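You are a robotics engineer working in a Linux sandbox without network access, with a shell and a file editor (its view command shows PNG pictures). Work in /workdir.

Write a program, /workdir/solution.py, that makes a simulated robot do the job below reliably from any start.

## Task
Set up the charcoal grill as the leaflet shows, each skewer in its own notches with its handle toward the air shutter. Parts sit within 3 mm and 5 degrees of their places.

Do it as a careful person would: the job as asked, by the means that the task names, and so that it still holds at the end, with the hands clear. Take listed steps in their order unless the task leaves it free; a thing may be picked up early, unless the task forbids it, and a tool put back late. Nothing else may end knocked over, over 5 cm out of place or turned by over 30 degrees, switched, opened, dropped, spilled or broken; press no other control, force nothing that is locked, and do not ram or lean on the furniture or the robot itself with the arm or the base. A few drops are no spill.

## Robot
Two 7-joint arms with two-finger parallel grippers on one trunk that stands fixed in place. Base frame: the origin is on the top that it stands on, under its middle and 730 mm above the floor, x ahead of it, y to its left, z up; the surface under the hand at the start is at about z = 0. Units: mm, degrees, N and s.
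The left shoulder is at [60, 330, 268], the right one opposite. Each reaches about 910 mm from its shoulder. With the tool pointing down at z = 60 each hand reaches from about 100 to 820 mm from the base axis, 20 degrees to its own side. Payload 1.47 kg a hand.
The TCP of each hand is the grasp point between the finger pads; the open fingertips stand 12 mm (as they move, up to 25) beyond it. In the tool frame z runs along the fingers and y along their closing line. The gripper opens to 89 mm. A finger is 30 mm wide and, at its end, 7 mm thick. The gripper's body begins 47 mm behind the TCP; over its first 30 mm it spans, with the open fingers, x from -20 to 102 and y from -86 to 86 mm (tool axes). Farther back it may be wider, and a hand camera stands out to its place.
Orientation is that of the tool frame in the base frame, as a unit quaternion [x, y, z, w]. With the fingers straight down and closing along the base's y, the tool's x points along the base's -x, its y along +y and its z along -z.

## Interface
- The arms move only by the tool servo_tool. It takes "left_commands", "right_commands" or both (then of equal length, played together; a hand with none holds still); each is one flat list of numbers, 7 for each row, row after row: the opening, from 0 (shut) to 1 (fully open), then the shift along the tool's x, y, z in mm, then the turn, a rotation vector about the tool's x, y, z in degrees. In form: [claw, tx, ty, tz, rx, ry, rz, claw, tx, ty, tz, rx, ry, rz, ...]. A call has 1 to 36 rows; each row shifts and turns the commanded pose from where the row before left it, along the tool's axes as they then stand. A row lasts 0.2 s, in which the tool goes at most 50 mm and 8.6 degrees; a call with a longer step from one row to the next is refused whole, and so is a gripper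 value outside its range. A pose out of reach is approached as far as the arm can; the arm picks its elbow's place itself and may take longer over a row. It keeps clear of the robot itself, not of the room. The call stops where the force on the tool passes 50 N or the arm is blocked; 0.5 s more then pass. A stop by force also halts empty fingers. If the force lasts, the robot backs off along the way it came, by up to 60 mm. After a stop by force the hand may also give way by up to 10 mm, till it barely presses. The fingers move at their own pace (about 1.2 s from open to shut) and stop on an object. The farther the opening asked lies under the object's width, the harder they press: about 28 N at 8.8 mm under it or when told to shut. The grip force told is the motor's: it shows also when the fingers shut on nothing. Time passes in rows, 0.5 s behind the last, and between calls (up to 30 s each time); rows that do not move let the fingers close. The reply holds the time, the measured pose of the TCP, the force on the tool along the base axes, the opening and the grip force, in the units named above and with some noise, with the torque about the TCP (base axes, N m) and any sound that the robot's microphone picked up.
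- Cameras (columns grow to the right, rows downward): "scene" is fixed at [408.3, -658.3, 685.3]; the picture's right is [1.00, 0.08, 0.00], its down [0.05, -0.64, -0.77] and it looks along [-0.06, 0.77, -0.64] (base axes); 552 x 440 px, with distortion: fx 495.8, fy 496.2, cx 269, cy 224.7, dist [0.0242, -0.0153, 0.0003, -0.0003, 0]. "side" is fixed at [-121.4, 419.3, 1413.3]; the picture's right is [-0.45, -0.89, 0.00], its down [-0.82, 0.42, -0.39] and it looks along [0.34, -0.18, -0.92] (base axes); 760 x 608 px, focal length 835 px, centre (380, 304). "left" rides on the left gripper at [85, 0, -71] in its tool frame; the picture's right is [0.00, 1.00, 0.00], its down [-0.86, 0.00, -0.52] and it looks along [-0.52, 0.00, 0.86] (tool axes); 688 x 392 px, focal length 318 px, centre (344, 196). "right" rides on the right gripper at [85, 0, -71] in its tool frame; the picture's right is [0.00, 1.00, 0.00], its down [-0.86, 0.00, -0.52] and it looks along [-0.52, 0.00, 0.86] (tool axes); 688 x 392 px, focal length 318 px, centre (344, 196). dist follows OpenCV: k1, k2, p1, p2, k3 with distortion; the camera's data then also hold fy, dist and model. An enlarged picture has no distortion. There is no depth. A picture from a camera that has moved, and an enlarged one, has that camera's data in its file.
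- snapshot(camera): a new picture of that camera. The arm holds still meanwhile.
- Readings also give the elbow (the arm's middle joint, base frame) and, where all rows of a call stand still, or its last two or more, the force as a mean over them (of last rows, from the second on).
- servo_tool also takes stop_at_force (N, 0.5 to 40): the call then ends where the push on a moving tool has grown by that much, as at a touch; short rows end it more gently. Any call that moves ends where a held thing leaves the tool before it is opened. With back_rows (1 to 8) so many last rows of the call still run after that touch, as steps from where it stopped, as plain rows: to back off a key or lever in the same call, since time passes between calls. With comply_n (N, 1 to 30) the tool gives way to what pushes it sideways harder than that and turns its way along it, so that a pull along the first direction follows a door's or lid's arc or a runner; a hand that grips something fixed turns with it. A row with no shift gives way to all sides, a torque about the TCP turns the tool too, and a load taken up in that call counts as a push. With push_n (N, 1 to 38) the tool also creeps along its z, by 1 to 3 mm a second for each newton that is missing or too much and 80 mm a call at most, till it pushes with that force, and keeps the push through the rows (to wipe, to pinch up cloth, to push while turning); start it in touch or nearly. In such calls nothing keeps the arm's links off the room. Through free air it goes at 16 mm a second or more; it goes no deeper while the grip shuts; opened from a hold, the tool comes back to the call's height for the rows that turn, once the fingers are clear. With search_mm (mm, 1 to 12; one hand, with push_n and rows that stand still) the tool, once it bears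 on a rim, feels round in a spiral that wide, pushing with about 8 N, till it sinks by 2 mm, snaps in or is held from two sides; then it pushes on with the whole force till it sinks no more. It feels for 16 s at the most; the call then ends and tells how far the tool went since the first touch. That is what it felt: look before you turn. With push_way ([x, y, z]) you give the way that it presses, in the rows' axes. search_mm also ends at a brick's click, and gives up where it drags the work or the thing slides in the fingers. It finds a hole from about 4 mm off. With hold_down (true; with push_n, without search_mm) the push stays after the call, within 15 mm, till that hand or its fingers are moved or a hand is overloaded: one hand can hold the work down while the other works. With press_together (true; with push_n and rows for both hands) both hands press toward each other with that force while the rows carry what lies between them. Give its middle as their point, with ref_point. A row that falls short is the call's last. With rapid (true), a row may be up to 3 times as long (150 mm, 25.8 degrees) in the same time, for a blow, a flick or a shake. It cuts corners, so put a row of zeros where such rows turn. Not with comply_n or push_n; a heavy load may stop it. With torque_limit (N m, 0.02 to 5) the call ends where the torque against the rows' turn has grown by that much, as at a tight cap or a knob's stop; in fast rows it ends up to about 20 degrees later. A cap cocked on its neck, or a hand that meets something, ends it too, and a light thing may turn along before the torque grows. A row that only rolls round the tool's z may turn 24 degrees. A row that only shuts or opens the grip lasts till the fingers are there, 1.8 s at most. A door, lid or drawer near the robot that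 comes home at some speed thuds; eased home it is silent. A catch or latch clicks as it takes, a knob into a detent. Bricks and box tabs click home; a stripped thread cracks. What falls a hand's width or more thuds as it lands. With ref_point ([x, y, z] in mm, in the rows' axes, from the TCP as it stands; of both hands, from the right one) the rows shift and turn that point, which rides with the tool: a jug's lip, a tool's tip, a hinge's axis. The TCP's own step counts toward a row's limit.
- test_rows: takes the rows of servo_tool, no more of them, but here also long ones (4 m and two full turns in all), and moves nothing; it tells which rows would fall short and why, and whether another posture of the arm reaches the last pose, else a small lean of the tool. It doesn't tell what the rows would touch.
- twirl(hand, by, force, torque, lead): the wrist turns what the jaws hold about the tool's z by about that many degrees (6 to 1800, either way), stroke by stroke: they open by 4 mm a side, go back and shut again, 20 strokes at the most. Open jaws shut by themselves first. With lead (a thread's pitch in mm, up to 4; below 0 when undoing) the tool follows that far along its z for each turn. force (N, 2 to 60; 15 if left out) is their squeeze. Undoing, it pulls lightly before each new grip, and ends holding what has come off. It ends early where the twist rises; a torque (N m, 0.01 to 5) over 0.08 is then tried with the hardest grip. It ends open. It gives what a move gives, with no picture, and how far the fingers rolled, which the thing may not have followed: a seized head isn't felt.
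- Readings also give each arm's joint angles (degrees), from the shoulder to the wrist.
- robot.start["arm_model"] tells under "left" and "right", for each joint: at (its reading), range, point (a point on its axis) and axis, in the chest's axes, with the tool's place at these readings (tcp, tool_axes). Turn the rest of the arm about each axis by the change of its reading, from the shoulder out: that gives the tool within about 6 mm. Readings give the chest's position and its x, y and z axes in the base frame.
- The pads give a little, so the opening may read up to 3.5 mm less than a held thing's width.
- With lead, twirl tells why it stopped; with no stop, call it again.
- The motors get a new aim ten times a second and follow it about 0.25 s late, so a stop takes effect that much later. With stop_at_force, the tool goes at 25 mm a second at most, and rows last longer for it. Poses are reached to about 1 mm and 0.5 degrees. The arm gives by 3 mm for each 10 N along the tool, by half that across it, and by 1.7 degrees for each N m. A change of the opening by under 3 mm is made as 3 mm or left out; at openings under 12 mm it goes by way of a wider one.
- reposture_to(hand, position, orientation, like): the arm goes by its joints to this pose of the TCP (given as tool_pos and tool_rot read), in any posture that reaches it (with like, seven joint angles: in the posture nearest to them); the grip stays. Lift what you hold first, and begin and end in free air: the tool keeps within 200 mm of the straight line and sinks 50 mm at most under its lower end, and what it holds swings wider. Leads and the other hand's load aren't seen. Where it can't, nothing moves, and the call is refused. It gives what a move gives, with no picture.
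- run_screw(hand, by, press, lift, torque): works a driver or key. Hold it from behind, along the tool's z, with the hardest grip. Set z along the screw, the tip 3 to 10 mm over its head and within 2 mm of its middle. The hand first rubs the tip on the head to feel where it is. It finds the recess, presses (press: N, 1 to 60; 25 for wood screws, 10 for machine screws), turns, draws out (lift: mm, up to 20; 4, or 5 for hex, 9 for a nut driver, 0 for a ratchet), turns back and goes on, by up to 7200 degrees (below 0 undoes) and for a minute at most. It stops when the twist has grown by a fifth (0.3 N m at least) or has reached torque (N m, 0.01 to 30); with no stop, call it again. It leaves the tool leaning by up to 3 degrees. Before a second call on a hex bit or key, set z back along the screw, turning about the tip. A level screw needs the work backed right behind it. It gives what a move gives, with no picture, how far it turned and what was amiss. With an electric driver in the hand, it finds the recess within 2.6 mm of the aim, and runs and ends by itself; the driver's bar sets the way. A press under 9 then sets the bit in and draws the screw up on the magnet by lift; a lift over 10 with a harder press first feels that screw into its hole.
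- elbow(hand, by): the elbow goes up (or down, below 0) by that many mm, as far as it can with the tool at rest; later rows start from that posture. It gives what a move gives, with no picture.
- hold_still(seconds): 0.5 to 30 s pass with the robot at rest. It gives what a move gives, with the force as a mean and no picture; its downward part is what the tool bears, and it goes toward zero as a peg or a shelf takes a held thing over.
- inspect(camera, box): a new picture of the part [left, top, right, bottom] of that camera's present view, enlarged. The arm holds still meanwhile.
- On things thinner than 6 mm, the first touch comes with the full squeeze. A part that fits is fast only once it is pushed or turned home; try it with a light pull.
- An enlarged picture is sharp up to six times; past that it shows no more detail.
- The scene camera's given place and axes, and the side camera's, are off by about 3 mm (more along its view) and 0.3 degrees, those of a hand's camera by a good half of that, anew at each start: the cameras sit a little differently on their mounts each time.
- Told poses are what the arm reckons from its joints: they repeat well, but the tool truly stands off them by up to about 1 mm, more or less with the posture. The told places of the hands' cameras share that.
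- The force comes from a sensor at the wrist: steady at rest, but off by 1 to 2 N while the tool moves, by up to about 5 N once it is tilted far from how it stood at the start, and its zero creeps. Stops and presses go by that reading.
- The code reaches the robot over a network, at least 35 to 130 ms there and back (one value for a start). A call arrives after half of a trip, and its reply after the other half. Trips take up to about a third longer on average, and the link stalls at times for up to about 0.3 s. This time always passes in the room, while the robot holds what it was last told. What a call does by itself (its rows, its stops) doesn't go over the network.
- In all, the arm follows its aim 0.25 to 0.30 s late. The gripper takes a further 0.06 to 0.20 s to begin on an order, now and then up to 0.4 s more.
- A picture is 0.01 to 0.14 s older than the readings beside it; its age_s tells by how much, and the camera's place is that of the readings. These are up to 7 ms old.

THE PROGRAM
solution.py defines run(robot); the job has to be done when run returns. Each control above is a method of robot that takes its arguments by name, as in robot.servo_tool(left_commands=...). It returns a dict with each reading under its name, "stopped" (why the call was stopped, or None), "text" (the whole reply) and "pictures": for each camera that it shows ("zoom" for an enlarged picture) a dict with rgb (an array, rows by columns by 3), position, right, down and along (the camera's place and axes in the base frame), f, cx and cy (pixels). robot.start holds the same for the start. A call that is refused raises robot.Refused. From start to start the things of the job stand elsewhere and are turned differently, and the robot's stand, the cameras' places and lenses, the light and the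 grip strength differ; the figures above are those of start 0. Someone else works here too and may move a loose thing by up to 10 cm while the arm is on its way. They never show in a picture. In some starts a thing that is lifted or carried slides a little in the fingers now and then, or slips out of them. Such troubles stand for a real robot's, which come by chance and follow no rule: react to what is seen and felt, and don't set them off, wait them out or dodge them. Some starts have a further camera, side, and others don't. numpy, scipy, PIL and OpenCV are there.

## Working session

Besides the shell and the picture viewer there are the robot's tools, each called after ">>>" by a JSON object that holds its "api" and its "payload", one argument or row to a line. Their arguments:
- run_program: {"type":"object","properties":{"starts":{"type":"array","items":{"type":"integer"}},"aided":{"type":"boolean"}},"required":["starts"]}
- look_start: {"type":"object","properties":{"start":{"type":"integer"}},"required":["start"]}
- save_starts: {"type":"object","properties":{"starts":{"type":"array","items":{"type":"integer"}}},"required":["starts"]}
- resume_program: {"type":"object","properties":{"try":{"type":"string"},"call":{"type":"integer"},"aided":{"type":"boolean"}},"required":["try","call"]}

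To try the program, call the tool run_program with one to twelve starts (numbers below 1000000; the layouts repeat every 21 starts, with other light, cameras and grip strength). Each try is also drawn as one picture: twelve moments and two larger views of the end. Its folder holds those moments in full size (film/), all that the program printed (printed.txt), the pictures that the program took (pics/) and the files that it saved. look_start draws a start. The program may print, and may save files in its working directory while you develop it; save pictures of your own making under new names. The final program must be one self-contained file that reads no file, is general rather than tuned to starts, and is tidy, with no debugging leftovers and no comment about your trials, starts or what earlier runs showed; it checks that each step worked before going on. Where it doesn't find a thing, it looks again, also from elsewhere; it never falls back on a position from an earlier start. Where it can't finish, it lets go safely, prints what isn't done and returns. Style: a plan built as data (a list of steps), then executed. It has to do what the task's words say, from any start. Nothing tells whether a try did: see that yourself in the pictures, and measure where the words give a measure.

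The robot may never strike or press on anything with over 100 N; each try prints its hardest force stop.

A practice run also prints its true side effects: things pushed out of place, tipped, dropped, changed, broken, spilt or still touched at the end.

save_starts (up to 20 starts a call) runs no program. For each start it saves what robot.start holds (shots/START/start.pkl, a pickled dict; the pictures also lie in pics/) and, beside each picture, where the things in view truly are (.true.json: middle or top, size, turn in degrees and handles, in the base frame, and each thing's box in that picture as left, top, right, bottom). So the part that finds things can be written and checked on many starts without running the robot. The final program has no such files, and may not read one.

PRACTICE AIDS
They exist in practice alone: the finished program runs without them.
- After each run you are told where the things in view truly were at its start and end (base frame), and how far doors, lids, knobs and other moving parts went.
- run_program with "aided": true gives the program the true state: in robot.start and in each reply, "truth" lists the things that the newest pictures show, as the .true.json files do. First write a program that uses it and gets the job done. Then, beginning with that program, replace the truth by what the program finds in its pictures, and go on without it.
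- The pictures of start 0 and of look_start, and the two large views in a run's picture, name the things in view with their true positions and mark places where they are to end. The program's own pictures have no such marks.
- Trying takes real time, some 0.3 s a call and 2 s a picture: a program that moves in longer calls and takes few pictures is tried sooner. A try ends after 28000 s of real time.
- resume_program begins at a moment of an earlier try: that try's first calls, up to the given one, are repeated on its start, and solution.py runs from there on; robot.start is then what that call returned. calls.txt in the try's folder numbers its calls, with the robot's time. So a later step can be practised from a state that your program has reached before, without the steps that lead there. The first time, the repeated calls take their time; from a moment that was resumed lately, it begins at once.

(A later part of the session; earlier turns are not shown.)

```bash
cd /workdir; ls; wc -l src/*; cat src/h_job.py
```

```text
dev
pics
runs
shots
solution.py
src
start0
v
   122 src/a_geometry.py
   117 src/b_shapes.py
   120 src/c_arm.py
   231 src/c_things.py
   286 src/d_search.py
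   202 src/d_vision.py
   225 src/f_body.py
   180 src/g_scene.py
   498 src/h_job.py
  1981 total


# ---------------------------------------------------------------- the job

@dataclass(eq=False)
class Step:
    name: str
    kind: Kind
    place: np.ndarray       # in the grill's frame
    entry: float            # how high above its place the part first comes near the grill
    drop: float = 0.0       # how far it slides down its guides by itself
    snug: bool = False      # it goes into a slot, which may have to be felt for
    aside: float = 0.0      # how far in front of its place it comes down, to pass the top of the wall
    lead: float = 0.0       # how far its foot leans toward that wall, which then guides it into the slot

    def admits(self, place, T):
        """Whether the part at T counts as in its place; one in a slot does anywhere within the slot's play."""
        error, points = offset(place, T), self.kind.shape.points
        if self.snug:
            return norm(apply(T, points) - apply(place, points), axis=1).max() < 6
        return norm(error[:3]) < 2.4 and norm(error[3:]) < 4


SCENE = [('grill', GRILL, None), ('leaflet', LEAFLET, None), ('rail holder', HOLDER, None), ('shutter stand', STAND, None),
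         ('plate', PLATE, None), ('grate', GRATE, None), ('pepper skewer', PEPPER, PLATE), ('chicken skewer', CHICKEN, PLATE),
         ('meatball skewer', MEATBALL, PLATE), ('rail', RAIL, HOLDER), ('rail', RAIL, HOLDER),
         ('charcoal stick', CHARCOAL, PLATE), ('charcoal stick', CHARCOAL, PLATE), ('air shutter', SHUTTER, PLATE)]

PLAN = [
    Step('air shutter into its guides', SHUTTER, pose((0, -70, 14)), entry=48, drop=29, snug=True, aside=7, lead=2),
    Step('grate onto the ledges', GRATE, pose((0, 0, 66)), entry=46.2, snug=True),
    Step('first charcoal stick onto the grate', CHARCOAL, pose((-61.2, 0, 85), z=90), entry=6),
    Step('second charcoal stick onto the grate', CHARCOAL, pose((61.2, 0, 85), z=90), entry=6),
    Step('back rail into its brackets', RAIL, pose((0, 58.5, 112.2)), entry=10.4, snug=True),
    Step('front rail into its brackets', RAIL, pose((0, -58.5, 112.2)), entry=10.4, snug=True),
    Step('chicken skewer into the left notches', CHICKEN, pose((-65, 0, 130)), entry=8),
    Step('pepper skewer into the middle notches', PEPPER, pose((0, 0, 130)), entry=8),
    Step('meatball skewer into the right notches', MEATBALL, pose((65, 0, 130)), entry=8),
]
CARRY = 160         # the height at which a part's lowest point travels
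TRIES = 12          # for each step
GUARD = 8           # N; a way down through free air ends at this push


def approach(tool, by):
    """The pose so far back from a grasp, on the steepest way that keeps the thing between the fingers."""
    return pose(by * unit(Z - tool[2, 1] * tool[:3, 1])) @ tool


def from_above(T, grasps):
    """A cost that rules out the grasps which do not come from above on a thing in this pose."""
    return np.array([0 if (T @ grasp.tool)[2, 2] < -0.3 else np.inf for grasp in grasps])


def touches(thing, ways):
    """Grasps that only set the shut fingers on top of a thing, closing along each of the ways."""
    points = apply(thing.pose, surface_points(thing.kind.shape.boxes, 3))
    top = np.r_[thing.middle[:2], points[np.argsort(norm((points - thing.middle)[:, :2], axis=1))[:20], 2].max()]
    return when_lying(thing.pose, [touch for way in ways for aside in (0, 4.5, -4.5)
                                   for touch in grasps(top + aside * way, [way], 0, abs(aside) / 3)])


def lift(kind, T):
    """How far a thing is raised from a pose before it travels."""
    return max(CARRY - apply(T, kind.shape.points)[:, 2].min(), 90)


class Job:
    def __init__(self, robot):
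        self.body = Body(robot)
        self.eyes = Eyes(self.body)
        self.things = self.body.things
        self.parts = {}                 # the part that each step has put into the grill
        self.setbacks = Counter()       # of the hands and the grasps, in the present step

    @property
    def grill(self):
        return self.things[0]

    def places(self, step):
        """The poses in which a step's part may be let go."""
        return [raised(self.grill.pose @ step.place @ twin, step.drop) for twin in step.kind.twins]

    # -- choosing

    def costs(self, hand, thing, poses, grasps):
        """How awkward each grasp is (inf: impossible) on the thing in each of the poses, and on the way up from them."""
        body, other = self.body, self.body.other(hand)
        tools = np.array([T @ grasp.tool for T in poses for grasp in grasps])
        holding = np.array([hand.opening if hand.load else grasp.opening for grasp in grasps] * len(poses))
        joints, costs = hand.arm.solve(tools)
        for share, openings in ((0, holding), (0.5, holding), (1, np.full(len(tools), FULL_OPENING))):
            for opening in np.unique(openings[costs < np.inf]):
                rows = np.flatnonzero((costs < np.inf) & (openings == opening))
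                joints[rows], strains = hand.arm.solve(raised(tools[rows], share * lift(thing.kind, poses[0])), joints[rows])
                gaps = body.gaps(hand, joints[rows], opening, body.parking(other), [thing]).T
                tight = np.where((gaps > [0.5, 0, 28]).all(1), ((np.maximum([6, 0, 70] - gaps, 0) / [3, 1, 15]) ** 2).sum(1), np.inf)
                costs[rows] = np.maximum(costs[rows], strains + tight)
        habits = [grasp.cost / 2 + self.setbacks[hand] + self.setbacks[grasp] for grasp in grasps]
        return costs.reshape(len(poses), len(grasps)) + habits

    def pick_costs(self, thing, T):
        """For both hands, how awkward each grasp is on the thing lying in a pose."""
        grasps = thing.kind.grasps
        return np.array([self.costs(hand, thing, [T], grasps)[0] for hand in self.body.hands]) + from_above(T, grasps)

    def put_costs(self, hand, thing, step, grasps):
        """How awkward it is to bring a thing to its place once the hand holds it by each of the grasps."""
        costs = self.costs(hand, thing, self.places(step), grasps).min(0)
        for i, grasp in enumerate(grasps):
            if grasp.successors:
                costs[i] = min(self.put_costs(self.body.other(hand), thing, step, grasp.successors).min(), ASIDE / 2)
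        return costs

    def choose(self, thing, step):
        """The hand and the grasp for a thing, and spots to lay it on first if it cannot go straight to its place.

        None if it gives no hold."""
        hands, grasps = self.body.hands, thing.kind.grasps

        def cheapest(costs):
            h, g = np.unravel_index(costs.argmin(), costs.shape)
            return hands[h], grasps[g]

        picks = self.pick_costs(thing, thing.pose)
        if picks.min() == np.inf:
            return None
        puts = np.array([self.put_costs(hand, thing, step, grasps) for hand in hands])
        if puts.min() == np.inf:
            raise Trouble(f'no hand can get at the place for the {thing.name}')
        direct = picks + puts
        note('choose', thing.name, cheapest(direct)[0].name, direct.min(0).argmin(), 0, 'cost', direct.min().round(1), 'pick', picks.min(1).round(1), 'put', puts.min(1).round(1))  #D
        if direct.min() < min(picks.min() + (puts + from_above(thing.pose, grasps)).min() + 5, ASIDE):
            return *cheapest(direct), []
        free = self.free_spots(thing, cheapest(picks)[1])
        puts += from_above(free[0], grasps)
        useful = np.unique(np.r_[np.argsort(picks.min(0))[:3], np.argsort(puts.min(0))[:3]])
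        for spots in np.array_split(free, 4):
            there = np.array([self.costs(hand, thing, spots, [grasps[i] for i in useful]) for hand in hands])
            bring, fetch = there + picks[:, None, useful], (there + puts[:, None, useful]).min((0, 2))
            both = bring + np.where(fetch < direct.min() - 4, fetch, np.inf)[:, None]
            if both.min() < 2 * (picks.min() + puts.min()) + 8:
                h, s, g = np.unravel_index(both.argmin(), both.shape)
                note('stage', hands[h].name, useful[g], spots[s][:3, 3], both.min())  #D
                return hands[h], grasps[useful[g]], [spots[s]]
        return (*cheapest(direct), []) if direct.min() < np.inf else (*cheapest(picks), free)

    def room(self, thing, poses):
        """How far a thing would be from everything but the table in each of the poses."""
        obstacles = [*solids(self.eyes.others(thing)), *self.body.walls, TRUNK, *(hand.arm.column for hand in self.body.hands)]
        return clearance(obstacles, apply(np.array(poses), thing.kind.shape.faces[:80]), enough=70.0)

    def choose_drag(self, thing):
        """The hand, the touch and the shift that best draw a thing to where it gives a hold."""
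        ways = [pose(z=heading(thing.pose[:, 0]) + turn)[:3, 0] for turn in range(0, 360, 30)]
        options, holds = [], touches(thing, ways)
        for shift in (length * way for way in ways for length in (25, 50)):
            room = self.room(thing, [pose(share * shift + 2 * Z) @ thing.pose for share in np.linspace(0, 1, 6)])
            if room.min() > min(room[0], 1) - 0.5:
                cost = min(self.pick_costs(thing, pose(shift) @ thing.pose).min(), 2 * ASIDE)
                options.append((room[-1] / 5 - cost + self.eyes.random.uniform(0, 5), shift))
        for _, shift in ranked(options):
            costs = np.array([self.costs(hand, thing, [thing.pose, pose(shift) @ thing.pose], holds).sum(0) for hand in self.body.hands])
            if costs.min() < np.inf:
                h, g = np.unravel_index(costs.argmin(), costs.shape)
                note('drag', shift, self.body.hands[h].name, g, costs.min(), len(options))  #D
                return self.body.hands[h], holds[g], shift
        raise Trouble(f'no hand can get at the {thing.name}')

    def free_spots(self, thing, grasp):
        """Poses in which the thing could be let go on the table, those with the most room about them first.

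        If the grasp suits none of its sides, it is set down as it hangs."""
        eyes, side = self.eyes, min(thing.kind.sides, key=lambda side: (side @ grasp.tool)[2, 2])
        if (side @ grasp.tool)[2, 2] > -0.75:
            side = thing.kind.grounded(DOWN @ inv(grasp.tool))
        grid = [(x, y, 0) for x in range(180, 620, 40) for y in np.arange(eyes.low[1] + 130, eyes.high[1] - 130, 40)]
        spots = np.array([pose(at, z=yaw) @ side for at in grid for yaw in range(0, 360, 30)])
        room = self.room(thing, spots)
        merit = room - np.abs(spots[:, 1, 3]) / 8 - np.abs(spots[:, 0, 3] - 400) / 8 + np.random.default_rng(0).uniform(0, 30, len(room))
        return spots[room > 20][np.argsort(-merit[room > 20])][:240]

    def easiest(self, hand, poses):
        """Which of the poses the hand can best bring its load to."""
        costs = self.costs(hand, hand.load, poses, [hand.grasp])[:, 0] + [norm(offset(hand.load.pose, T)) / 180 for T in poses]
        if costs.min() == np.inf:
            raise Trouble(f'the {hand.name} hand cannot bring the {hand.load.name} there')
        return poses[costs.argmin()]

    # -- handling

    def hover(self, hand, tool, height):
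        """Travels to a height above a pose of the tool, in the posture that leads straight down to it."""
        above = raised(tool, height)
        self.body.park(self.body.other(hand))
        self.body.travel(hand, above, hand.arm.solve(above, hand.arm.solve(tool)[0])[0][0])

    def pick(self, hand, thing, grasp):
        body, eyes, height = self.body, self.eyes, lift(thing.kind, thing.pose)
        self.hover(hand, thing.pose @ grasp.tool, height)
        planned = thing.pose
        eyes.review([eyes.picture(hand)])
        note('from above', offset(planned, thing.pose))  #D
        if norm(offset(planned, thing.pose)[:3]) > 6 or self.costs(hand, thing, [thing.pose], [grasp])[0, 0] == np.inf:
            raise Trouble(f'the {thing.name} or something beside it has been moved')
        body.set_fingers(hand, grasp.opening)
        body.move(hand, approach(thing.pose @ grasp.tool, 45), 5, stop_at_force=GUARD)
        T, sureness, _ = eyes.check(thing, [eyes.picture(hand)], 1.5)
        note('before grasp', offset(thing.pose, T), sureness)  #D
        if sureness < FAINT or norm(T[:3, 3] - thing.pose[:3, 3]) > 6:
            raise Trouble(f'the {thing.name} has been moved')
        thing.pose = T
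        body.adjust(hand, approach(T @ grasp.tool, 40))
        if body.follow(hand, [T @ grasp.tool], 4, stop_at_force=5) and hand.tool[2, 3] > (T @ grasp.tool)[2, 3] + 3:
            raise Trouble(f'the fingers met something beside the {thing.name}')
        note('at grasp', offset(T @ grasp.tool, hand.tool))  #D
        self.take(hand, thing, grasp)
        body.move(hand, raised(hand.tool, 45), 5 if grasp.shut else 8)
        self.see_load(hand, eyes.picture(hand))
        self.rise(hand)

    def drag(self, thing):
        """Draws a thing a little way along, with the shut fingers pressed lightly on it."""
        body, (hand, touch, shift) = self.body, self.choose_drag(thing)
        tool = thing.pose @ touch.tool
        self.hover(hand, tool, lift(thing.kind, thing.pose))
        body.set_fingers(hand, 0)
        body.move(hand, raised(tool, 30), 5, stop_at_force=GUARD)
        body.adjust(hand, raised(tool, 30))
        if not body.follow(hand, [raised(tool, -7)], 1.2, stop_at_force=2.5):
            raise Trouble(f'the fingers missed the {thing.name}')
        note('touched', offset(tool, hand.tool), hand.force)  #D
        body.follow(hand, [pose(shift) @ hand.tool], 3, push_n=3, push_way=(-hand.tool[2, :3]).tolist())
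        note('dragged', hand.tool[:3, 3] - tool[:3, 3], hand.force)  #D
        thing.pose, thing.fallen = pose(shift) @ thing.pose, True
        self.withdraw(hand)

    def take(self, hand, thing, grasp):
        """Shuts the fingers on a thing. A soft one gets them anew, a little narrower, until they just hold it."""
        asked = grasp.shut
        for _ in range(3):
            self.body.set_fingers(hand, asked)
            squeeze = self.body.mean_squeeze(hand)
            if hand.pinches(grasp, squeeze):
                hand.load, hand.grasp = thing, grasp
                hand.grip = hand.taken = inv(grasp.tool @ nudge(offset(thing.pose @ grasp.tool, hand.tool) * [1, 0, 1, 0, 1, 0]))
                return
            if not asked:
                break
            self.body.set_fingers(hand, grasp.opening)
            asked -= (1.3 - squeeze) / 0.7
        raise Trouble(f'the fingers missed the {thing.name}')

    def see_load(self, hand, picture):
        """Measures how the thing sits in the fingers; they let it shift only in the plane of their pads."""
        thing, pads = hand.load, hand.tool @ pose((fingertip(hand.grasp.width) - 8) * Z)
        expected = hand.tool @ hand.taken

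        def fitted(x, z, shift, turn):
            T = pads @ pose((x, 0, z)) @ inv(pads) @ expected
            return measure(thing.kind.shape, T, [picture], (shift, 0.3, shift, 0.3, turn, 0.3), self.eyes.others(thing), pads)

        T, sureness, _ = fitted(0, 0, 1.5, thing.kind.play)
        rival = max(fitted(x, z, 5, 7.5)[1] for x in (0, 13, -13) for z in (0, 13))
        note('in hand', offset(inv(hand.taken), inv(T) @ hand.tool)[[0, 2, 4]], offset(hand.grasp.tool, inv(hand.taken))[[0, 2, 4]], sureness, rival, hand.force)  #D
        if rival > 1.6 * sureness + 0.03 or sureness < FAINT / 2:
            raise Trouble(f'the {thing.name} has slid in the fingers')
        if norm(offset(expected, T)[:3]) < 2.5:
            T = expected @ nudge(offset(expected, T) / 2)
        else:
            hand.taken = inv(hand.tool) @ T
        thing.pose, hand.grip = T, inv(hand.tool) @ T

    def hand_over(self, giver, step):
        """Passes the load to the other hand, in the air before the trunk. Returns that hand."""
        body, thing, taker, grasps = self.body, giver.load, self.body.other(giver), giver.grasp.successors
        mine, theirs = giver.grasp.tool[:3], grasps[0].tool[:3]
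        across, up = unit(mine[:, 2] - theirs[:, 2]) * taker.side, unit(-mine[:, 2] - theirs[:, 2])
        between = inv(frame((mine[:, 3] + theirs[:, 3]) / 2, np.cross(across, up), across, up))
        spots = [pose((x, y, 300), x=roll, z=yaw) @ between for x in (320, 420) for y in (-60, 0, 60) for roll in (-20, 0, 20) for yaw in (-25, 0, 25)]
        costs = self.costs(giver, thing, spots, [giver.grasp]) + self.costs(taker, thing, spots, grasps)
        costs += np.minimum(self.put_costs(taker, thing, step, grasps), ASIDE)
        s, g = np.unravel_index(costs.argmin(), costs.shape)
        note('meeting', spots[s][:3, 3], heading(spots[s][:, 0]), g, costs.min())  #D
        body.travel(giver, spots[s] @ inv(giver.grip))
        body.travel(taker, thing.pose @ grasps[g].tool @ pose(-85 * Z))
        try:
            body.set_fingers(taker, grasps[g].opening + 8)
            for back in (40, 0):
                T, sureness, _ = measure(thing.kind.shape, thing.pose, [self.eyes.picture(taker)], (3, 2, 1.5, 1, 2, 1), (), thing.pose)
                note('to take', offset(thing.pose, T), sureness)  #D
                if sureness < FAINT:
                    raise Trouble(f'the {thing.name} has slid in the fingers')
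                giver.grip = inv(giver.tool) @ T
                body.move(taker, T @ grasps[g].tool @ pose(-back * Z), 4, stop_at_force=5)
            self.take(taker, thing, grasps[g])
        finally:
            leaver = giver if taker.load else taker
            leaver.load = None
            body.set_fingers(leaver, min(leaver.opening + 20, FULL_OPENING))
            body.follow(leaver, [leaver.tool @ pose(-90 * Z)], 10)
            body.set_fingers(leaver, FULL_OPENING)
        return taker

    def lower(self, hand, goal, step):
        """Lowers the load gently from just above its entry to the goal. Tells whether it got there."""
        body, entry = self.body, step.entry - step.drop + 3
        body.move(hand, raised(goal @ inv(hand.grip), entry), 5, stop_at_force=GUARD)
        body.adjust(hand, raised(goal @ inv(hand.grip), entry))
        note('entry', offset(raised(goal, entry), hand.load.pose), hand.force, hand.moment)  #D
        goal = goal @ pose(step.lead * Y, x=math.degrees(step.lead / hand.grasp.tool[2, 3]) if step.lead else 0)
        tool = goal @ inv(hand.grip)
        if step.lead:
            body.follow(hand, [raised(tool, entry)], 1.2, stop_at_force=4)
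            note('leant', offset(raised(goal, entry), hand.load.pose), hand.force, hand.moment)  #D
        for feeling in (False, False, True, True) if step.snug else (False, False):
            if feeling:
                body.feel_down(hand)
            else:
                body.follow(hand, [raised(tool, -1.5)], 1.2, stop_at_force=4)
            error = offset(goal, hand.load.pose)
            note('felt' if feeling else 'lowered', error, hand.force, hand.moment)  #D
            if error[2] < (2.5 if step.snug else 4):
                return norm(error[:2]) < 6 and abs(error[5]) < 2.3
        return False

    def rise(self, hand):
        """Lifts the load straight up to where it can travel."""
        self.body.move(hand, raised(hand.tool, max(CARRY - apply(hand.load.pose, hand.load.kind.shape.points)[:, 2].min(), 0)), 10)

    def withdraw(self, hand):
        """Lets go and takes the hand straight up into free air."""
        hand.load = None
        if hand.opening > 1:
            self.body.set_fingers(hand, min(max(hand.opening + 12, hand.asked), FULL_OPENING))
        self.body.follow(hand, [raised(hand.tool, max(CARRY + 25 - hand.tool[2, 3], 45))], 10)
        self.body.set_fingers(hand, FULL_OPENING)

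    def over_grill(self, hand, step, wary):
        """Brings the load over its place, measuring the grip and the grill. Returns the place; if wary, only if the grill shows there."""
        place, pictures = inv(self.grill.pose) @ self.easiest(hand, self.places(step)), []

        def tool():
            return self.grill.pose @ pose(-step.aside * Y) @ place @ inv(hand.grip)

        self.hover(hand, tool(), lift(step.kind, place))
        for height in (None, step.entry - step.drop + 8):
            if height:
                self.body.move(hand, raised(tool(), height), 5, stop_at_force=GUARD)
            pictures.append(self.eyes.picture(hand))
            self.see_load(hand, pictures[-1])
            T, sureness, _ = self.eyes.check(self.grill, pictures, 1.5)
            note('grill', offset(self.grill.pose, T), sureness)  #D
            if sureness > FAINT:
                self.eyes.shift(self.grill, T)
            elif wary:
                return None
        return self.grill.pose @ place

    def insert(self, hand, step):
        thing = hand.load
        for first in (True, False):
            goal = self.over_grill(hand, step, wary=first)
            if goal is not None and self.lower(hand, goal, step):
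                thing.pose, thing.seated, self.parts[step] = raised(goal, -step.drop), True, thing
                return self.withdraw(hand)
            self.rise(hand)
            if first:
                self.eyes.locate(self.grill)
        raise Trouble(f'the {thing.name} does not go in')

    def lay_down(self, hand, spot):
        self.hover(hand, spot @ inv(hand.grip), lift(hand.load.kind, spot))
        self.eyes.review([self.eyes.picture(hand)])
        if clearance(solids(self.eyes.others(hand.load)), apply(spot, hand.load.kind.shape.points)[None])[0] < 8:
            raise Trouble(f'the spot for the {hand.load.name} is no longer free')
        tool = spot @ inv(hand.grip)
        if not self.body.follow(hand, [raised(tool, 25)], 5, stop_at_force=4):
            self.body.follow(hand, [raised(tool, -3)], 1.5, stop_at_force=4)
        note('laid', offset(spot, hand.load.pose))  #D
        hand.load.pose = spot
        self.withdraw(hand)

    def clear_hands(self):
        """Lays what the hands hold on a free spot, or as a last resort right below, and takes them up into free air."""
        for hand in self.body.hands:
            for skip in range(4):
                with suppress(Trouble):
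                    if hand.load:
                        self.rise(hand)
                        self.lay_down(hand, self.easiest(hand, self.free_spots(hand.load, hand.grasp)[skip::4]))
            with suppress(Trouble):
                if hand.load:
                    self.body.follow(hand, [raised(hand.tool, -hand.tool[2, 3])], 4, stop_at_force=5)
            if hand.asked < FULL_OPENING or hand.tool[2, 3] < CARRY:
                self.withdraw(hand)

    # -- carrying out the plan

    def astray(self, step, pictures, missed):
        """Whether the pictures surely show a step's part out of its place; with missed, also if they show the place without it."""
        thing = self.parts[step]
        T, sureness, share = measure(thing.kind.shape, thing.pose, pictures, (2, 2, 2, 1, 1, 1), self.eyes.others(thing))
        if sureness < FAINT and share > 0.4:
            loose = replace(thing, fallen=True)
            sureness, T = self.eyes.sightings(loose, pictures, 60)[0]
        note('PLACED' if missed else '  still', step.name, offset(thing.pose, T), sureness, share)  #D
        displaced = not step.admits(thing.pose, T)
        return displaced and sureness > SURE or missed and share > 0.4 and (displaced or sureness < FAINT / 2)

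    def verify(self, step, fresh):
        """Looks at the part of a step, and again if in doubt; out of its place, it counts as not done. Returns the pictures."""
        eyes, thing, pictures = self.eyes, self.parts[step], []
        for distance in (280, 230):
            pictures += eyes.look(eyes.nearest_hand(thing.middle), thing.middle, distance, besides=pictures)
            T, sureness, _ = eyes.check(self.grill, pictures)
            if sureness > 1.3 * FAINT:
                eyes.shift(self.grill, T)
            else:
                eyes.locate(self.grill)
                pictures = eyes.look(eyes.nearest_hand(thing.middle), thing.middle, distance)
            pictures = eyes.aligned(pictures, self.grill)
            if not self.astray(step, pictures, fresh):
                return pictures
        print(f'{step.name}: the {thing.name} is not in its place')
        del self.parts[step]
        thing.seated, thing.fallen = False, True
        return pictures

    def dropped_in(self, step, thing):
        """Whether a part that was lost right over its place has come to lie in it. If so, the step counts as done."""
        eyes, place = self.eyes, self.grill.pose @ step.place
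        middle = apply(place, thing.kind.shape.middle)
        if not thing.fallen or norm((middle - thing.middle)[:2]) > 25:
            return False
        pictures = eyes.aligned(eyes.look(eyes.nearest_hand(middle), middle, 280), self.grill)
        T, sureness, _ = measure(thing.kind.shape, place, pictures, (2, 2, 2, 1, 1, 1), eyes.others(thing))
        note('dropped in?', offset(place, T), sureness)  #D
        if sureness > SURE and step.admits(place, T):
            thing.pose, thing.seated, self.parts[step] = place, True, thing
        return thing.seated

    def attempt(self, step, wary):
        """One try at a step: its part is put in its place, or else laid out so that the next try can do that.

        A wary try takes only a very plain sight for the part, short of searching the whole table."""
        loose = [thing for thing in self.things if thing.kind is step.kind and not thing.seated]
        thing = min(loose, key=lambda thing: norm(thing.middle - self.grill.middle))
        if self.dropped_in(step, thing):
            return self.review(step)
        self.eyes.locate(thing, 1.7 * SURE if wary else SURE)
        choice = self.choose(thing, step)
        if choice is None:
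            return self.drag(thing)
        hand, grasp, spots = choice
        try:
            self.pick(hand, thing, grasp)
            if len(spots):
                return self.lay_down(hand, self.easiest(hand, spots))
            self.insert(self.hand_over(hand, step) if grasp.successors else hand, step)
        except Trouble:
            self.setbacks.update([hand, grasp])
            thing.fallen = True
            raise
        self.review(step)

    def review(self, step):
        """Makes sure of a step that has just been done, and of the earlier ones."""
        pictures = self.verify(step, fresh=True)
        for earlier in [earlier for earlier in self.parts if earlier is not step and self.astray(earlier, pictures, False)]:
            self.verify(earlier, fresh=False)

    def carry_out(self, plan):
        tries, failures = Counter(), 0
        while (step := next((step for step in plan if step not in self.parts), None)) and tries[step] < TRIES:
            if not tries[step]:
                self.setbacks.clear()
            try:
                self.attempt(step, wary=failures % 3 == 2)
                tries[step], failures = tries[step] + 1, 0
            except Trouble as trouble:
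                tries[step], failures = tries[step] + trouble.tries, failures + 1
                print(f'{step.name}: {trouble}')
                note('TROUBLE', trouble)  #D
                self.clear_hands()


def run(robot):
    job = Job(robot)
    try:
        job.eyes.survey(SCENE)
        job.eyes.locate(job.grill)
        job.carry_out(PLAN)
    except Trouble as trouble:
        print(trouble)
    job.clear_hands()
    missing = [step.name for step in PLAN if step not in job.parts]
    print('Not done: ' + '; '.join(missing) if missing else 'The grill is set up.')
```

```bash
cd /workdir; cat src/g_scene.py src/f_body.py
```

```text
# ---------------------------------------------------------------- keeping track of the things

STATIONS = ((420, -60, 180), (420, 240, 180), (400, 530, 180), (240, 560, 0), (250, 130, 0))    # x, y to the own side, heading


class Eyes:
    """Finds the things with the hand cameras and keeps their poses up to date."""

    def __init__(self, body):
        self.body, self.things = body, body.things
        self.low = self.high = None     # the corners of the table
        self.random = np.random.default_rng(0)

    def others(self, thing):
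        return [other for other in self.things if other.pose is not thing.pose]

    def picture(self, hand):
        self.body.call('hold_still', seconds=0.7)
        picture = Picture(self.body.robot.snapshot(camera=hand.name)['pictures'][hand.name], hand.tool, hand.opening, hand.mount)
        if hand.table_colour is not None:
            picture.balance(hand.table_colour)
        keep(self, hand, picture)  #D
        return picture

    def overview(self, hand):
        """Pictures of the hand's side of the table from high above. The first ones also calibrate its camera."""
        self.body.park(self.body.other(hand))
        pictures = []
        for x, y, toward in STATIONS:
            spot = np.array([x, y * hand.side, 0.0])
            goals = [view(spot + z * Z + out * X, spot, toward + turn) for z in (520, 470) for out in (0, 70) for turn in (0, 30, -30)]
            if self.body.reach(hand, goals, np.arange(len(goals)) / 2):
                pictures.append(self.picture(hand))
        if hand.table_colour is None:
            hand.table_colour = table_colour(pictures)
            for picture in pictures:
                picture.balance(hand.table_colour)
            hand.mount = camera_mount(pictures)
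            for picture in pictures:
                picture.mount = hand.mount
        return pictures

    def survey(self, wanted):
        """Finds all the things, given as (name, kind, the kind of thing that it may lie on)."""
        pictures = [picture for hand in self.body.hands for picture in self.overview(hand)]
        right, left = table_ends(pictures)
        self.low, self.high = np.array([20, right + 10]), np.array([705, left - 10])
        self.body.walls = surroundings(right, left)
        unsure = []
        for name, kind, support in wanted:
            found = find(kind, pictures, self.low, self.high, self.things, [thing for thing in self.things if thing.kind is support])
            sureness, T = found[0] if found else (0, pose((400, 0, -100)))
            self.things.append(Thing(name, kind, T))
            unsure += self.things[-1:] * (sureness < SURE)
            report(self.things[-1], sureness)  #D
        for thing in unsure:
            with suppress(Trouble):
                self.locate(thing)
        self.body.keep_off = [LOW_AIR]

    def look(self, hand, point, distance, besides=()):
        """Two pictures of a point, from directions unlike each other and those of the pictures besides."""
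        self.body.park(self.body.other(hand))
        towards = np.repeat(range(0, 360, 30), 2)
        ways = np.array([(pose(z=toward) @ pose(y=-lean))[:3, 2] for toward, lean in zip(towards, itertools.cycle((15, 35)))])
        goals = [view(point + distance * way, point + 0.12 * distance * pose(z=toward)[:3, 0], toward) for way, toward in zip(ways, towards)]
        tall = [thing for thing in self.things if thing.kind.tall and norm(thing.middle - point) > 1]
        around, weights = point + 45 * np.array([X, -X, Y, -Y, 0 * Z]), (1, 1, 1, 1, 6)
        hidden = np.array([sum(hidden_by(boxes, apply(inv(T), around), apply(inv(T), point + distance * way)) @ weights
                               for T, boxes in solids(tall)) for way in ways], float)
        pictures = []
        for _ in range(2):
            alike = sum(np.maximum(ways @ unit(picture.pose[:3, 3] - point) - 0.75, 0) for picture in [*besides, *pictures])
            if self.body.reach(hand, goals, hidden + 40 * alike + self.random.uniform(0, 1.5, len(goals))):
                pictures.append(self.picture(hand))
        return pictures

    def shift(self, thing, T):
        """Gives a thing its new pose; what lies in the grill goes with the grill."""
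        for other in self.others(thing):
            if thing.kind is GRILL and other.seated:
                other.pose = T @ inv(thing.pose) @ other.pose
        thing.pose = T

    def check(self, thing, pictures, doubt=2.0):
        """Fits a thing about where it is thought to be. Returns its pose, the sureness and how much of it shows."""
        kind = thing.kind
        rest = min(kind.rests + kind.spills, key=lambda rest: norm(rest[2, :3] - thing.pose[2, :3]))
        spread = (doubt, doubt, doubt / 2 if kind.grasps else 0.6, *wobble(kind, rest, thing.fallen and len(pictures) > 1), doubt / 2)
        return measure(kind.shape, thing.pose, pictures, spread, self.others(thing), thing.pose @ inv(rest) @ pose(rest[2, 3] * Z))

    def aligned(self, pictures, thing):
        """The pictures rid of the arm's small errors, so that each shows the thing just where it is thought to be."""
        pictures = [copy.copy(picture) for picture in pictures]
        for picture in pictures:
            T, sureness, _ = measure(thing.kind.shape, thing.pose, [picture], (2, 2, 2, 0.4, 0.4, 0.4), self.others(thing), pose(thing.middle))
            if sureness > FAINT:
                picture.tool = thing.pose @ inv(T) @ picture.tool
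        return pictures

    def sightings(self, thing, pictures, within):
        """Where the pictures may show a thing, up to so far from where it was, each pose after its sureness; the best first.

        A fallen thing is not readily believed to lie along the edges of others, or to stand tilted."""
        kind, others, reach = thing.kind, self.others(thing), within + thing.kind.radius
        middle = thing.middle[:2]
        low, high = np.maximum(middle - reach, self.low), np.clip(self.high, middle + 60, middle + reach)
        if thing.fallen:
            pictures = [picture.without(others) for picture in pictures]
        options = [self.check(thing, pictures)[1::-1]] if pictures else [(0, thing.pose)]
        if pictures and (high - low > 20).all():
            options += find(kind, pictures, low, high, others, others if kind.grasps else (), thing.fallen)
        return ranked((sureness * np.interp(kind.tilt(T), (15, 45), (1, 0.6)), T) for sureness, T in options)

    def seek(self, thing, pictures, within, least):
        """How surely the pictures show a thing at best, and where. If that is sure enough, the thing is given this pose."""
        sureness, T = self.sightings(thing, pictures, within)[0]
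        if sureness > least:
            self.shift(thing, T)
        report(replace(thing, pose=T), sureness)  #D
        return sureness, T

    def review(self, pictures):
        """Checks the things that the pictures show well, and finds again those that have been moved."""
        for thing in self.things:
            near = [picture for picture in pictures if picture.overlooks(thing.middle)]
            if near and not thing.seated and not self.body.holder(thing):
                T, sureness, share = self.check(thing, near)
                if share > 0.6 and sureness > SURE:
                    self.shift(thing, T)
                elif share > 0.6 and sureness < 1.3 * FAINT:
                    self.seek(thing, near, 110, max(SURE, 2 * sureness))

    def nearest_hand(self, point):
        free = [hand for hand in self.body.hands if not hand.load]
        return min(free, key=lambda hand: abs(norm(point[:2] - hand.arm.shoulder[:2]) - 380))

    def locate(self, thing, enough=SURE):
        """Looks at a thing from near by. Until that is sure enough, it looks at the likely spots round about,
        all over the table, and along the wall behind it."""
        last, middle, glimpses, tried = thing.pose, thing.middle, [], []

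        def shows():
            pictures = self.look(self.nearest_hand(thing.middle), thing.middle, 290)
            glimpses.append(self.seek(thing, pictures, 40, enough))
            if glimpses[-1][0] > enough:
                self.review(pictures)
            return glimpses[-1][0] > enough

        def shows_among(sightings, count):
            most = len(tried) + count
            for _, T in sightings:
                if len(tried) < most and all(norm(T[:3, 3] - point) > 50 for point in tried):
                    tried.append(T[:3, 3])
                    self.shift(thing, T)
                    if shows():
                        return True
            return False

        def shows_round(point):
            self.shift(thing, pose(point - middle) @ last)
            sightings = self.sightings(thing, self.look(self.nearest_hand(point), point, 400), 220)
            return shows_among([sighting for sighting in sightings if sighting[0] > FAINT], 2)

        def shows_anywhere():
            pictures = [picture for hand in self.body.hands if not hand.load for picture in self.overview(hand)]
            self.review(pictures)
            return shows_among(self.sightings(thing, pictures, 2000), 3)

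        if shows():
            return
        thing.fallen = bool(thing.kind.grasps)
        if shows_round(middle) or shows_anywhere() or shows_round(np.r_[self.high[0] + 15, middle[1:]]):
            return
        sureness, T = ranked(glimpses)[0]
        self.shift(thing, T if sureness > 1.3 * FAINT else last)
        if sureness <= 1.3 * FAINT:
            raise Lost(f'the {thing.name} is not to be seen')


# ---------------------------------------------------------------- moving

# The arms travel above the low air, where a thing may have been moved to, and until the leaflet is found, above the far air.
LOW_AIR = (AS_IS, np.array([box((130, 760), 900, (0, 135))]))
FAR_AIR = (AS_IS, np.array([box((480, 760), 900, (0, 280))]))
LIGHT = 0.6         # N; the least squeeze that holds anything


def surroundings(right, left):
    """The walls and the next table's things, for a table with its ends at these y."""
    return [(AS_IS, np.array([b])) for b in (box((760, 1000), 2000, (0, 1500)), box(1000, (left + 225, 2000), (0, 1500)),
                                             box((20, 1000), (right - 250, -2000), (0, 370)))]


class Trouble(Exception):
    """A try at a step went wrong; the step can be tried again."""
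    tries = 1       # how many tries it uses up


class Lost(Trouble):
    tries = 4


class Hand:
    """One arm with its gripper and its camera."""

    def __init__(self, name, start):
        self.name, self.side = name, 1 if name == 'left' else -1
        self.arm = Arm(start['arm_model'][name], np.array(start['chest position']))
        self.mount, self.table_colour = CAMERA, None
        self.asked = FULL_OPENING
        self.load = self.grasp = None       # the thing held, and by which grasp
        self.grip = self.taken = None       # its pose in the tool frame now, and as it was taken
        self.read(start)

    def read(self, reply):
        self.tool = frame(reply[self.name + '_tool_pos'], *Rotation.from_quat(reply[self.name + '_tool_rot']).as_matrix().T)
        self.joints = np.array(reply[self.name + '_joint angles'])
        self.opening, self.squeeze = reply[self.name + '_grip_width'], reply[self.name + '_grip_force']
        self.force, self.moment = np.array(reply[self.name + '_ft_force']), np.array(reply[self.name + '_moment'])
        if self.load:
            self.load.pose = self.tool @ self.grip

    def pinches(self, grasp, squeeze):
        return grasp.width / 2 < self.opening < grasp.width + 3 and squeeze > LIGHT


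class Body:
    """Moves the two arms clear of each other, the room and the things."""

    def __init__(self, robot):
        self.robot = robot
        self.hands = [Hand(name, robot.start) for name in ('left', 'right')]
        self.things = []
        self.walls = surroundings(-410, 490)
        self.keep_off = [LOW_AIR, FAR_AIR]

    def other(self, hand):
        return next(other for other in self.hands if other is not hand)

    def holder(self, thing):
        return next((hand for hand in self.hands if hand.load is thing), None)

    def send(self, control, **arguments):
        """Calls a control of the robot and takes in its readings. Returns why it was stopped, or None."""
        reply = getattr(self.robot, control)(**arguments)
        for hand in self.hands:
            hand.read(reply)
        trace(self, control, arguments, reply)  #D
        return reply['stopped']

    def call(self, control, **arguments):
        """As send, and makes sure that no load has been lost."""
        stopped = self.send(control, **arguments)
        for hand in self.hands:
            doubtful = hand.load and (not hand.pinches(hand.grasp, hand.squeeze) or 'left the tool' in (stopped or ''))
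            if doubtful and not hand.pinches(hand.grasp, 1.4 * self.mean_squeeze(hand)):
                thing, hand.load = hand.load, None
                thing.pose, thing.fallen = pose(thing.middle * [1, 1, 0]) @ thing.kind.rests[0], True
                raise Trouble(f'the {thing.name} slipped out of the fingers')
        return stopped

    def mean_squeeze(self, hand):
        readings = []
        while len(readings) < 2 or len(readings) < 5 and max(readings) < 5:
            self.send('hold_still', seconds=0.5)
            readings.append(hand.squeeze)
        note('squeeze', readings, hand.opening)  #D
        return np.mean(readings)

    def gaps(self, hand, joints, opening, other_joints=None, ignoring=(), avoiding=()):
        """For each posture, how far the gripper with its load and the arm are from the things, and both from the other arm."""
        other = self.other(hand)
        obstacles = [TABLE, TRUNK, other.arm.column, *self.walls, *avoiding,
                     *solids(thing for thing in self.things if thing is not hand.load and thing not in ignoring)]
        points, radii = hand_points(round(opening))
        if hand.load and hand.load not in ignoring:
            carried = apply(hand.grip, hand.load.kind.shape.points)
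            points, radii = np.vstack([points, carried]), np.r_[radii, np.zeros(len(carried))]
        tools, balls, sizes = hand.arm.link_spheres(joints)
        other_tool, other_balls, _ = other.arm.link_spheres(other.joints if other_joints is None else other_joints)
        obstacles.append((other_tool[0], np.array([box((-60, 110), 88, (-150, 25))])))
        points = apply(tools, points)
        return np.array([clearance(obstacles + [hand.arm.column], points, radii), clearance(obstacles, balls, sizes),
                         np.minimum(ball_gaps(points[:, ::5], 10, other_balls[0], sizes), ball_gaps(balls, sizes, other_balls[0], sizes))])

    def room(self, hand, joints):
        """For each posture on a journey, the least distance from everything."""
        return self.gaps(hand, joints, hand.opening, avoiding=self.keep_off).min(0)

    def route(self, hand, goal):
        """The postures of the shortest free way that is found to the goal posture, or None."""
        @lru_cache(None)
        def free(a, b):
            steps = np.linspace(a, b, int(np.abs(np.subtract(b, a)).max() / 3) + 2)
            gaps = self.room(hand, steps)
            ramp = np.arange(len(steps)) * 2
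            return (gaps >= np.minimum(np.minimum(gaps[0] + ramp, gaps[-1] + ramp[::-1]) - 2.5, 18)).all()

        def higher(joints):
            tool = hand.arm.forward(joints)[0][0]
            postures, strains = hand.arm.solve([raised(tool, by) for by in (70, 150, 250)], joints)
            folded = [np.r_[joints[0], lean, 0, bend, 0, 180 - lean - bend, joints[6]] for lean, bend in FOLDED]
            return [tuple(q) for q in (joints, *postures[strains < np.inf], *folded)]

        if self.gaps(hand, goal, hand.opening).min() < -3:
            return None
        if free(tuple(hand.joints), tuple(goal)):
            return [goal]
        starts, ends = higher(hand.joints), higher(goal)
        ways = [(starts[0], a, b, ends[0]) for a in starts for b in ends]
        ways += [(starts[0], tuple(np.add(a, b) / 2), ends[0]) for a, b in zip(starts[:0:-1], ends[:0:-1])]
        ways += [(starts[0], (*a[:6], b[6]), ends[0]) for a, b in ((starts[0], ends[0]), (ends[0], starts[0]))]
        for way in sorted(ways, key=lambda way: norm(np.diff(way, axis=0) * EFFORT, axis=1).sum()):
            if all(self.room(hand, q)[0] > 18 for q in way[1:-1] if q not in (way[0], way[-1])) and all(map(free, way, way[1:])):
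                return [np.array(b) for a, b in zip(way, way[1:]) if a != b]
        return None

    def travel(self, hand, goal, joints=None):
        """Takes the tool to a pose by way of free air, in the given posture or the usual one."""
        if joints is None:
            joints, strain = (values[0] for values in hand.arm.solve(goal))
            if strain == np.inf:
                raise Trouble(f'the {hand.name} arm does not reach there')
        way = self.route(hand, joints)
        if way is None:
            raise Trouble(f'the {hand.name} arm has no free way')
        stations = []
        for a, b in zip([hand.joints, *way], way):
            stations += list(np.linspace(a, b, int(np.abs((b - a) * EFFORT).max() / 60) + 2)[1:])
        for station in stations:
            T = goal if station is stations[-1] else hand.arm.forward(station)[0][0]
            try:
                stopped = self.call('reposture_to', hand=hand.name, position=T[:3, 3].tolist(), like=station.tolist(),
                                    orientation=Rotation.from_matrix(T[:3, :3]).as_quat().tolist())
            except self.robot.Refused as e:
                note('refused', e)  #D
                stopped = self.follow(hand, [*hand.arm.forward(np.linspace(hand.joints, station, 8)[1:-1])[0], T])
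            if stopped:
                raise Trouble(f'the {hand.name} arm was stopped on its way: {stopped}')

    def follow(self, hand, poses, step=20.0, **options):
        """Moves the tool along straight lines through the poses, step mm a row. Returns why it was stopped, or None."""
        rows = []
        before = hand.tool  #D
        for A, B in zip([hand.tool, *poses], poses):
            whole = offset(A, B)
            count = max(1, math.ceil(max(norm(whole[:3]) / step, norm(whole[3:]) / 6)))
            between = [A @ nudge(whole * i / count) for i in range(count + 1)]
            rows += [[hand.asked / FULL_OPENING, *offset(a, b)] for a, b in zip(between, between[1:])]
        for first in range(0, len(rows), 36):
            stopped = self.call('servo_tool', **{hand.name + '_commands': np.ravel(rows[first:first + 36]).tolist()}, **options)
            landed(hand, before, poses[-1], stopped, options)  #D
            if stopped:
                return stopped
        return None

    def move(self, hand, goal, step=20.0, **options):
        """Moves the tool straight through what should be free air."""
        stopped = self.follow(hand, [goal], step, **options)
        if stopped:
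            raise Trouble(f'the {hand.name} arm was stopped: {stopped}')
        error = offset(hand.tool, goal)
        if norm(error[:3]) > 4 or norm(error[3:]) > 3:
            raise Trouble(f'the {hand.name} arm falls short')

    def adjust(self, hand, goal):
        """Takes out what is left of the arm's own error."""
        for _ in range(4):
            error = offset(hand.tool, goal)
            if norm(error[:3]) > 0.7 or norm(error[3:]) > 0.3:
                self.move(hand, goal)

    def feel_down(self, hand):
        """Presses the load lightly down and feels round until it sinks in."""
        self.call('servo_tool', **{hand.name + '_commands': [hand.asked / FULL_OPENING, 0, 0, 0, 0, 0, 0] * 3},
                  push_n=4, search_mm=3, push_way=(-hand.tool[2, :3]).tolist())

    def set_fingers(self, hand, opening):
        hand.asked = opening
        self.call('servo_tool', **{hand.name + '_commands': [opening / FULL_OPENING, 0, 0, 0, 0, 0, 0]})

    def parking(self, hand):
        """The posture in which an arm is out of the other one's way and sight."""
        postures = np.array([(hand.arm.sense * hand.side * turn, lean, 0, bend, 0, 180 - lean - bend, hand.joints[6])
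                             for turn, lean, bend in PARKED])
        room = clearance(self.walls, apply(hand.arm.forward(postures)[0], hand_points(FULL_OPENING)[0]))
        return postures[np.argmax(np.minimum(room, 30))]

    def park(self, hand):
        joints = self.parking(hand)
        if np.abs(joints - hand.joints).max() > 10:
            self.travel(hand, hand.arm.forward(joints)[0][0], joints)

    def reach(self, hand, goals, costs):
        """Takes the tool to the one of the goals that costs least, with the way there. Tells whether it could."""
        joints, strains = hand.arm.solve(goals)
        totals = costs + strains + norm((joints - hand.joints) * EFFORT, axis=1) / 80
        for i in np.argsort(totals)[:25]:
            if totals[i] < np.inf and self.room(hand, joints[i])[0] > 18 and self.route(hand, joints[i]):
                self.travel(hand, goals[i], joints[i])
                return True
        return False
```

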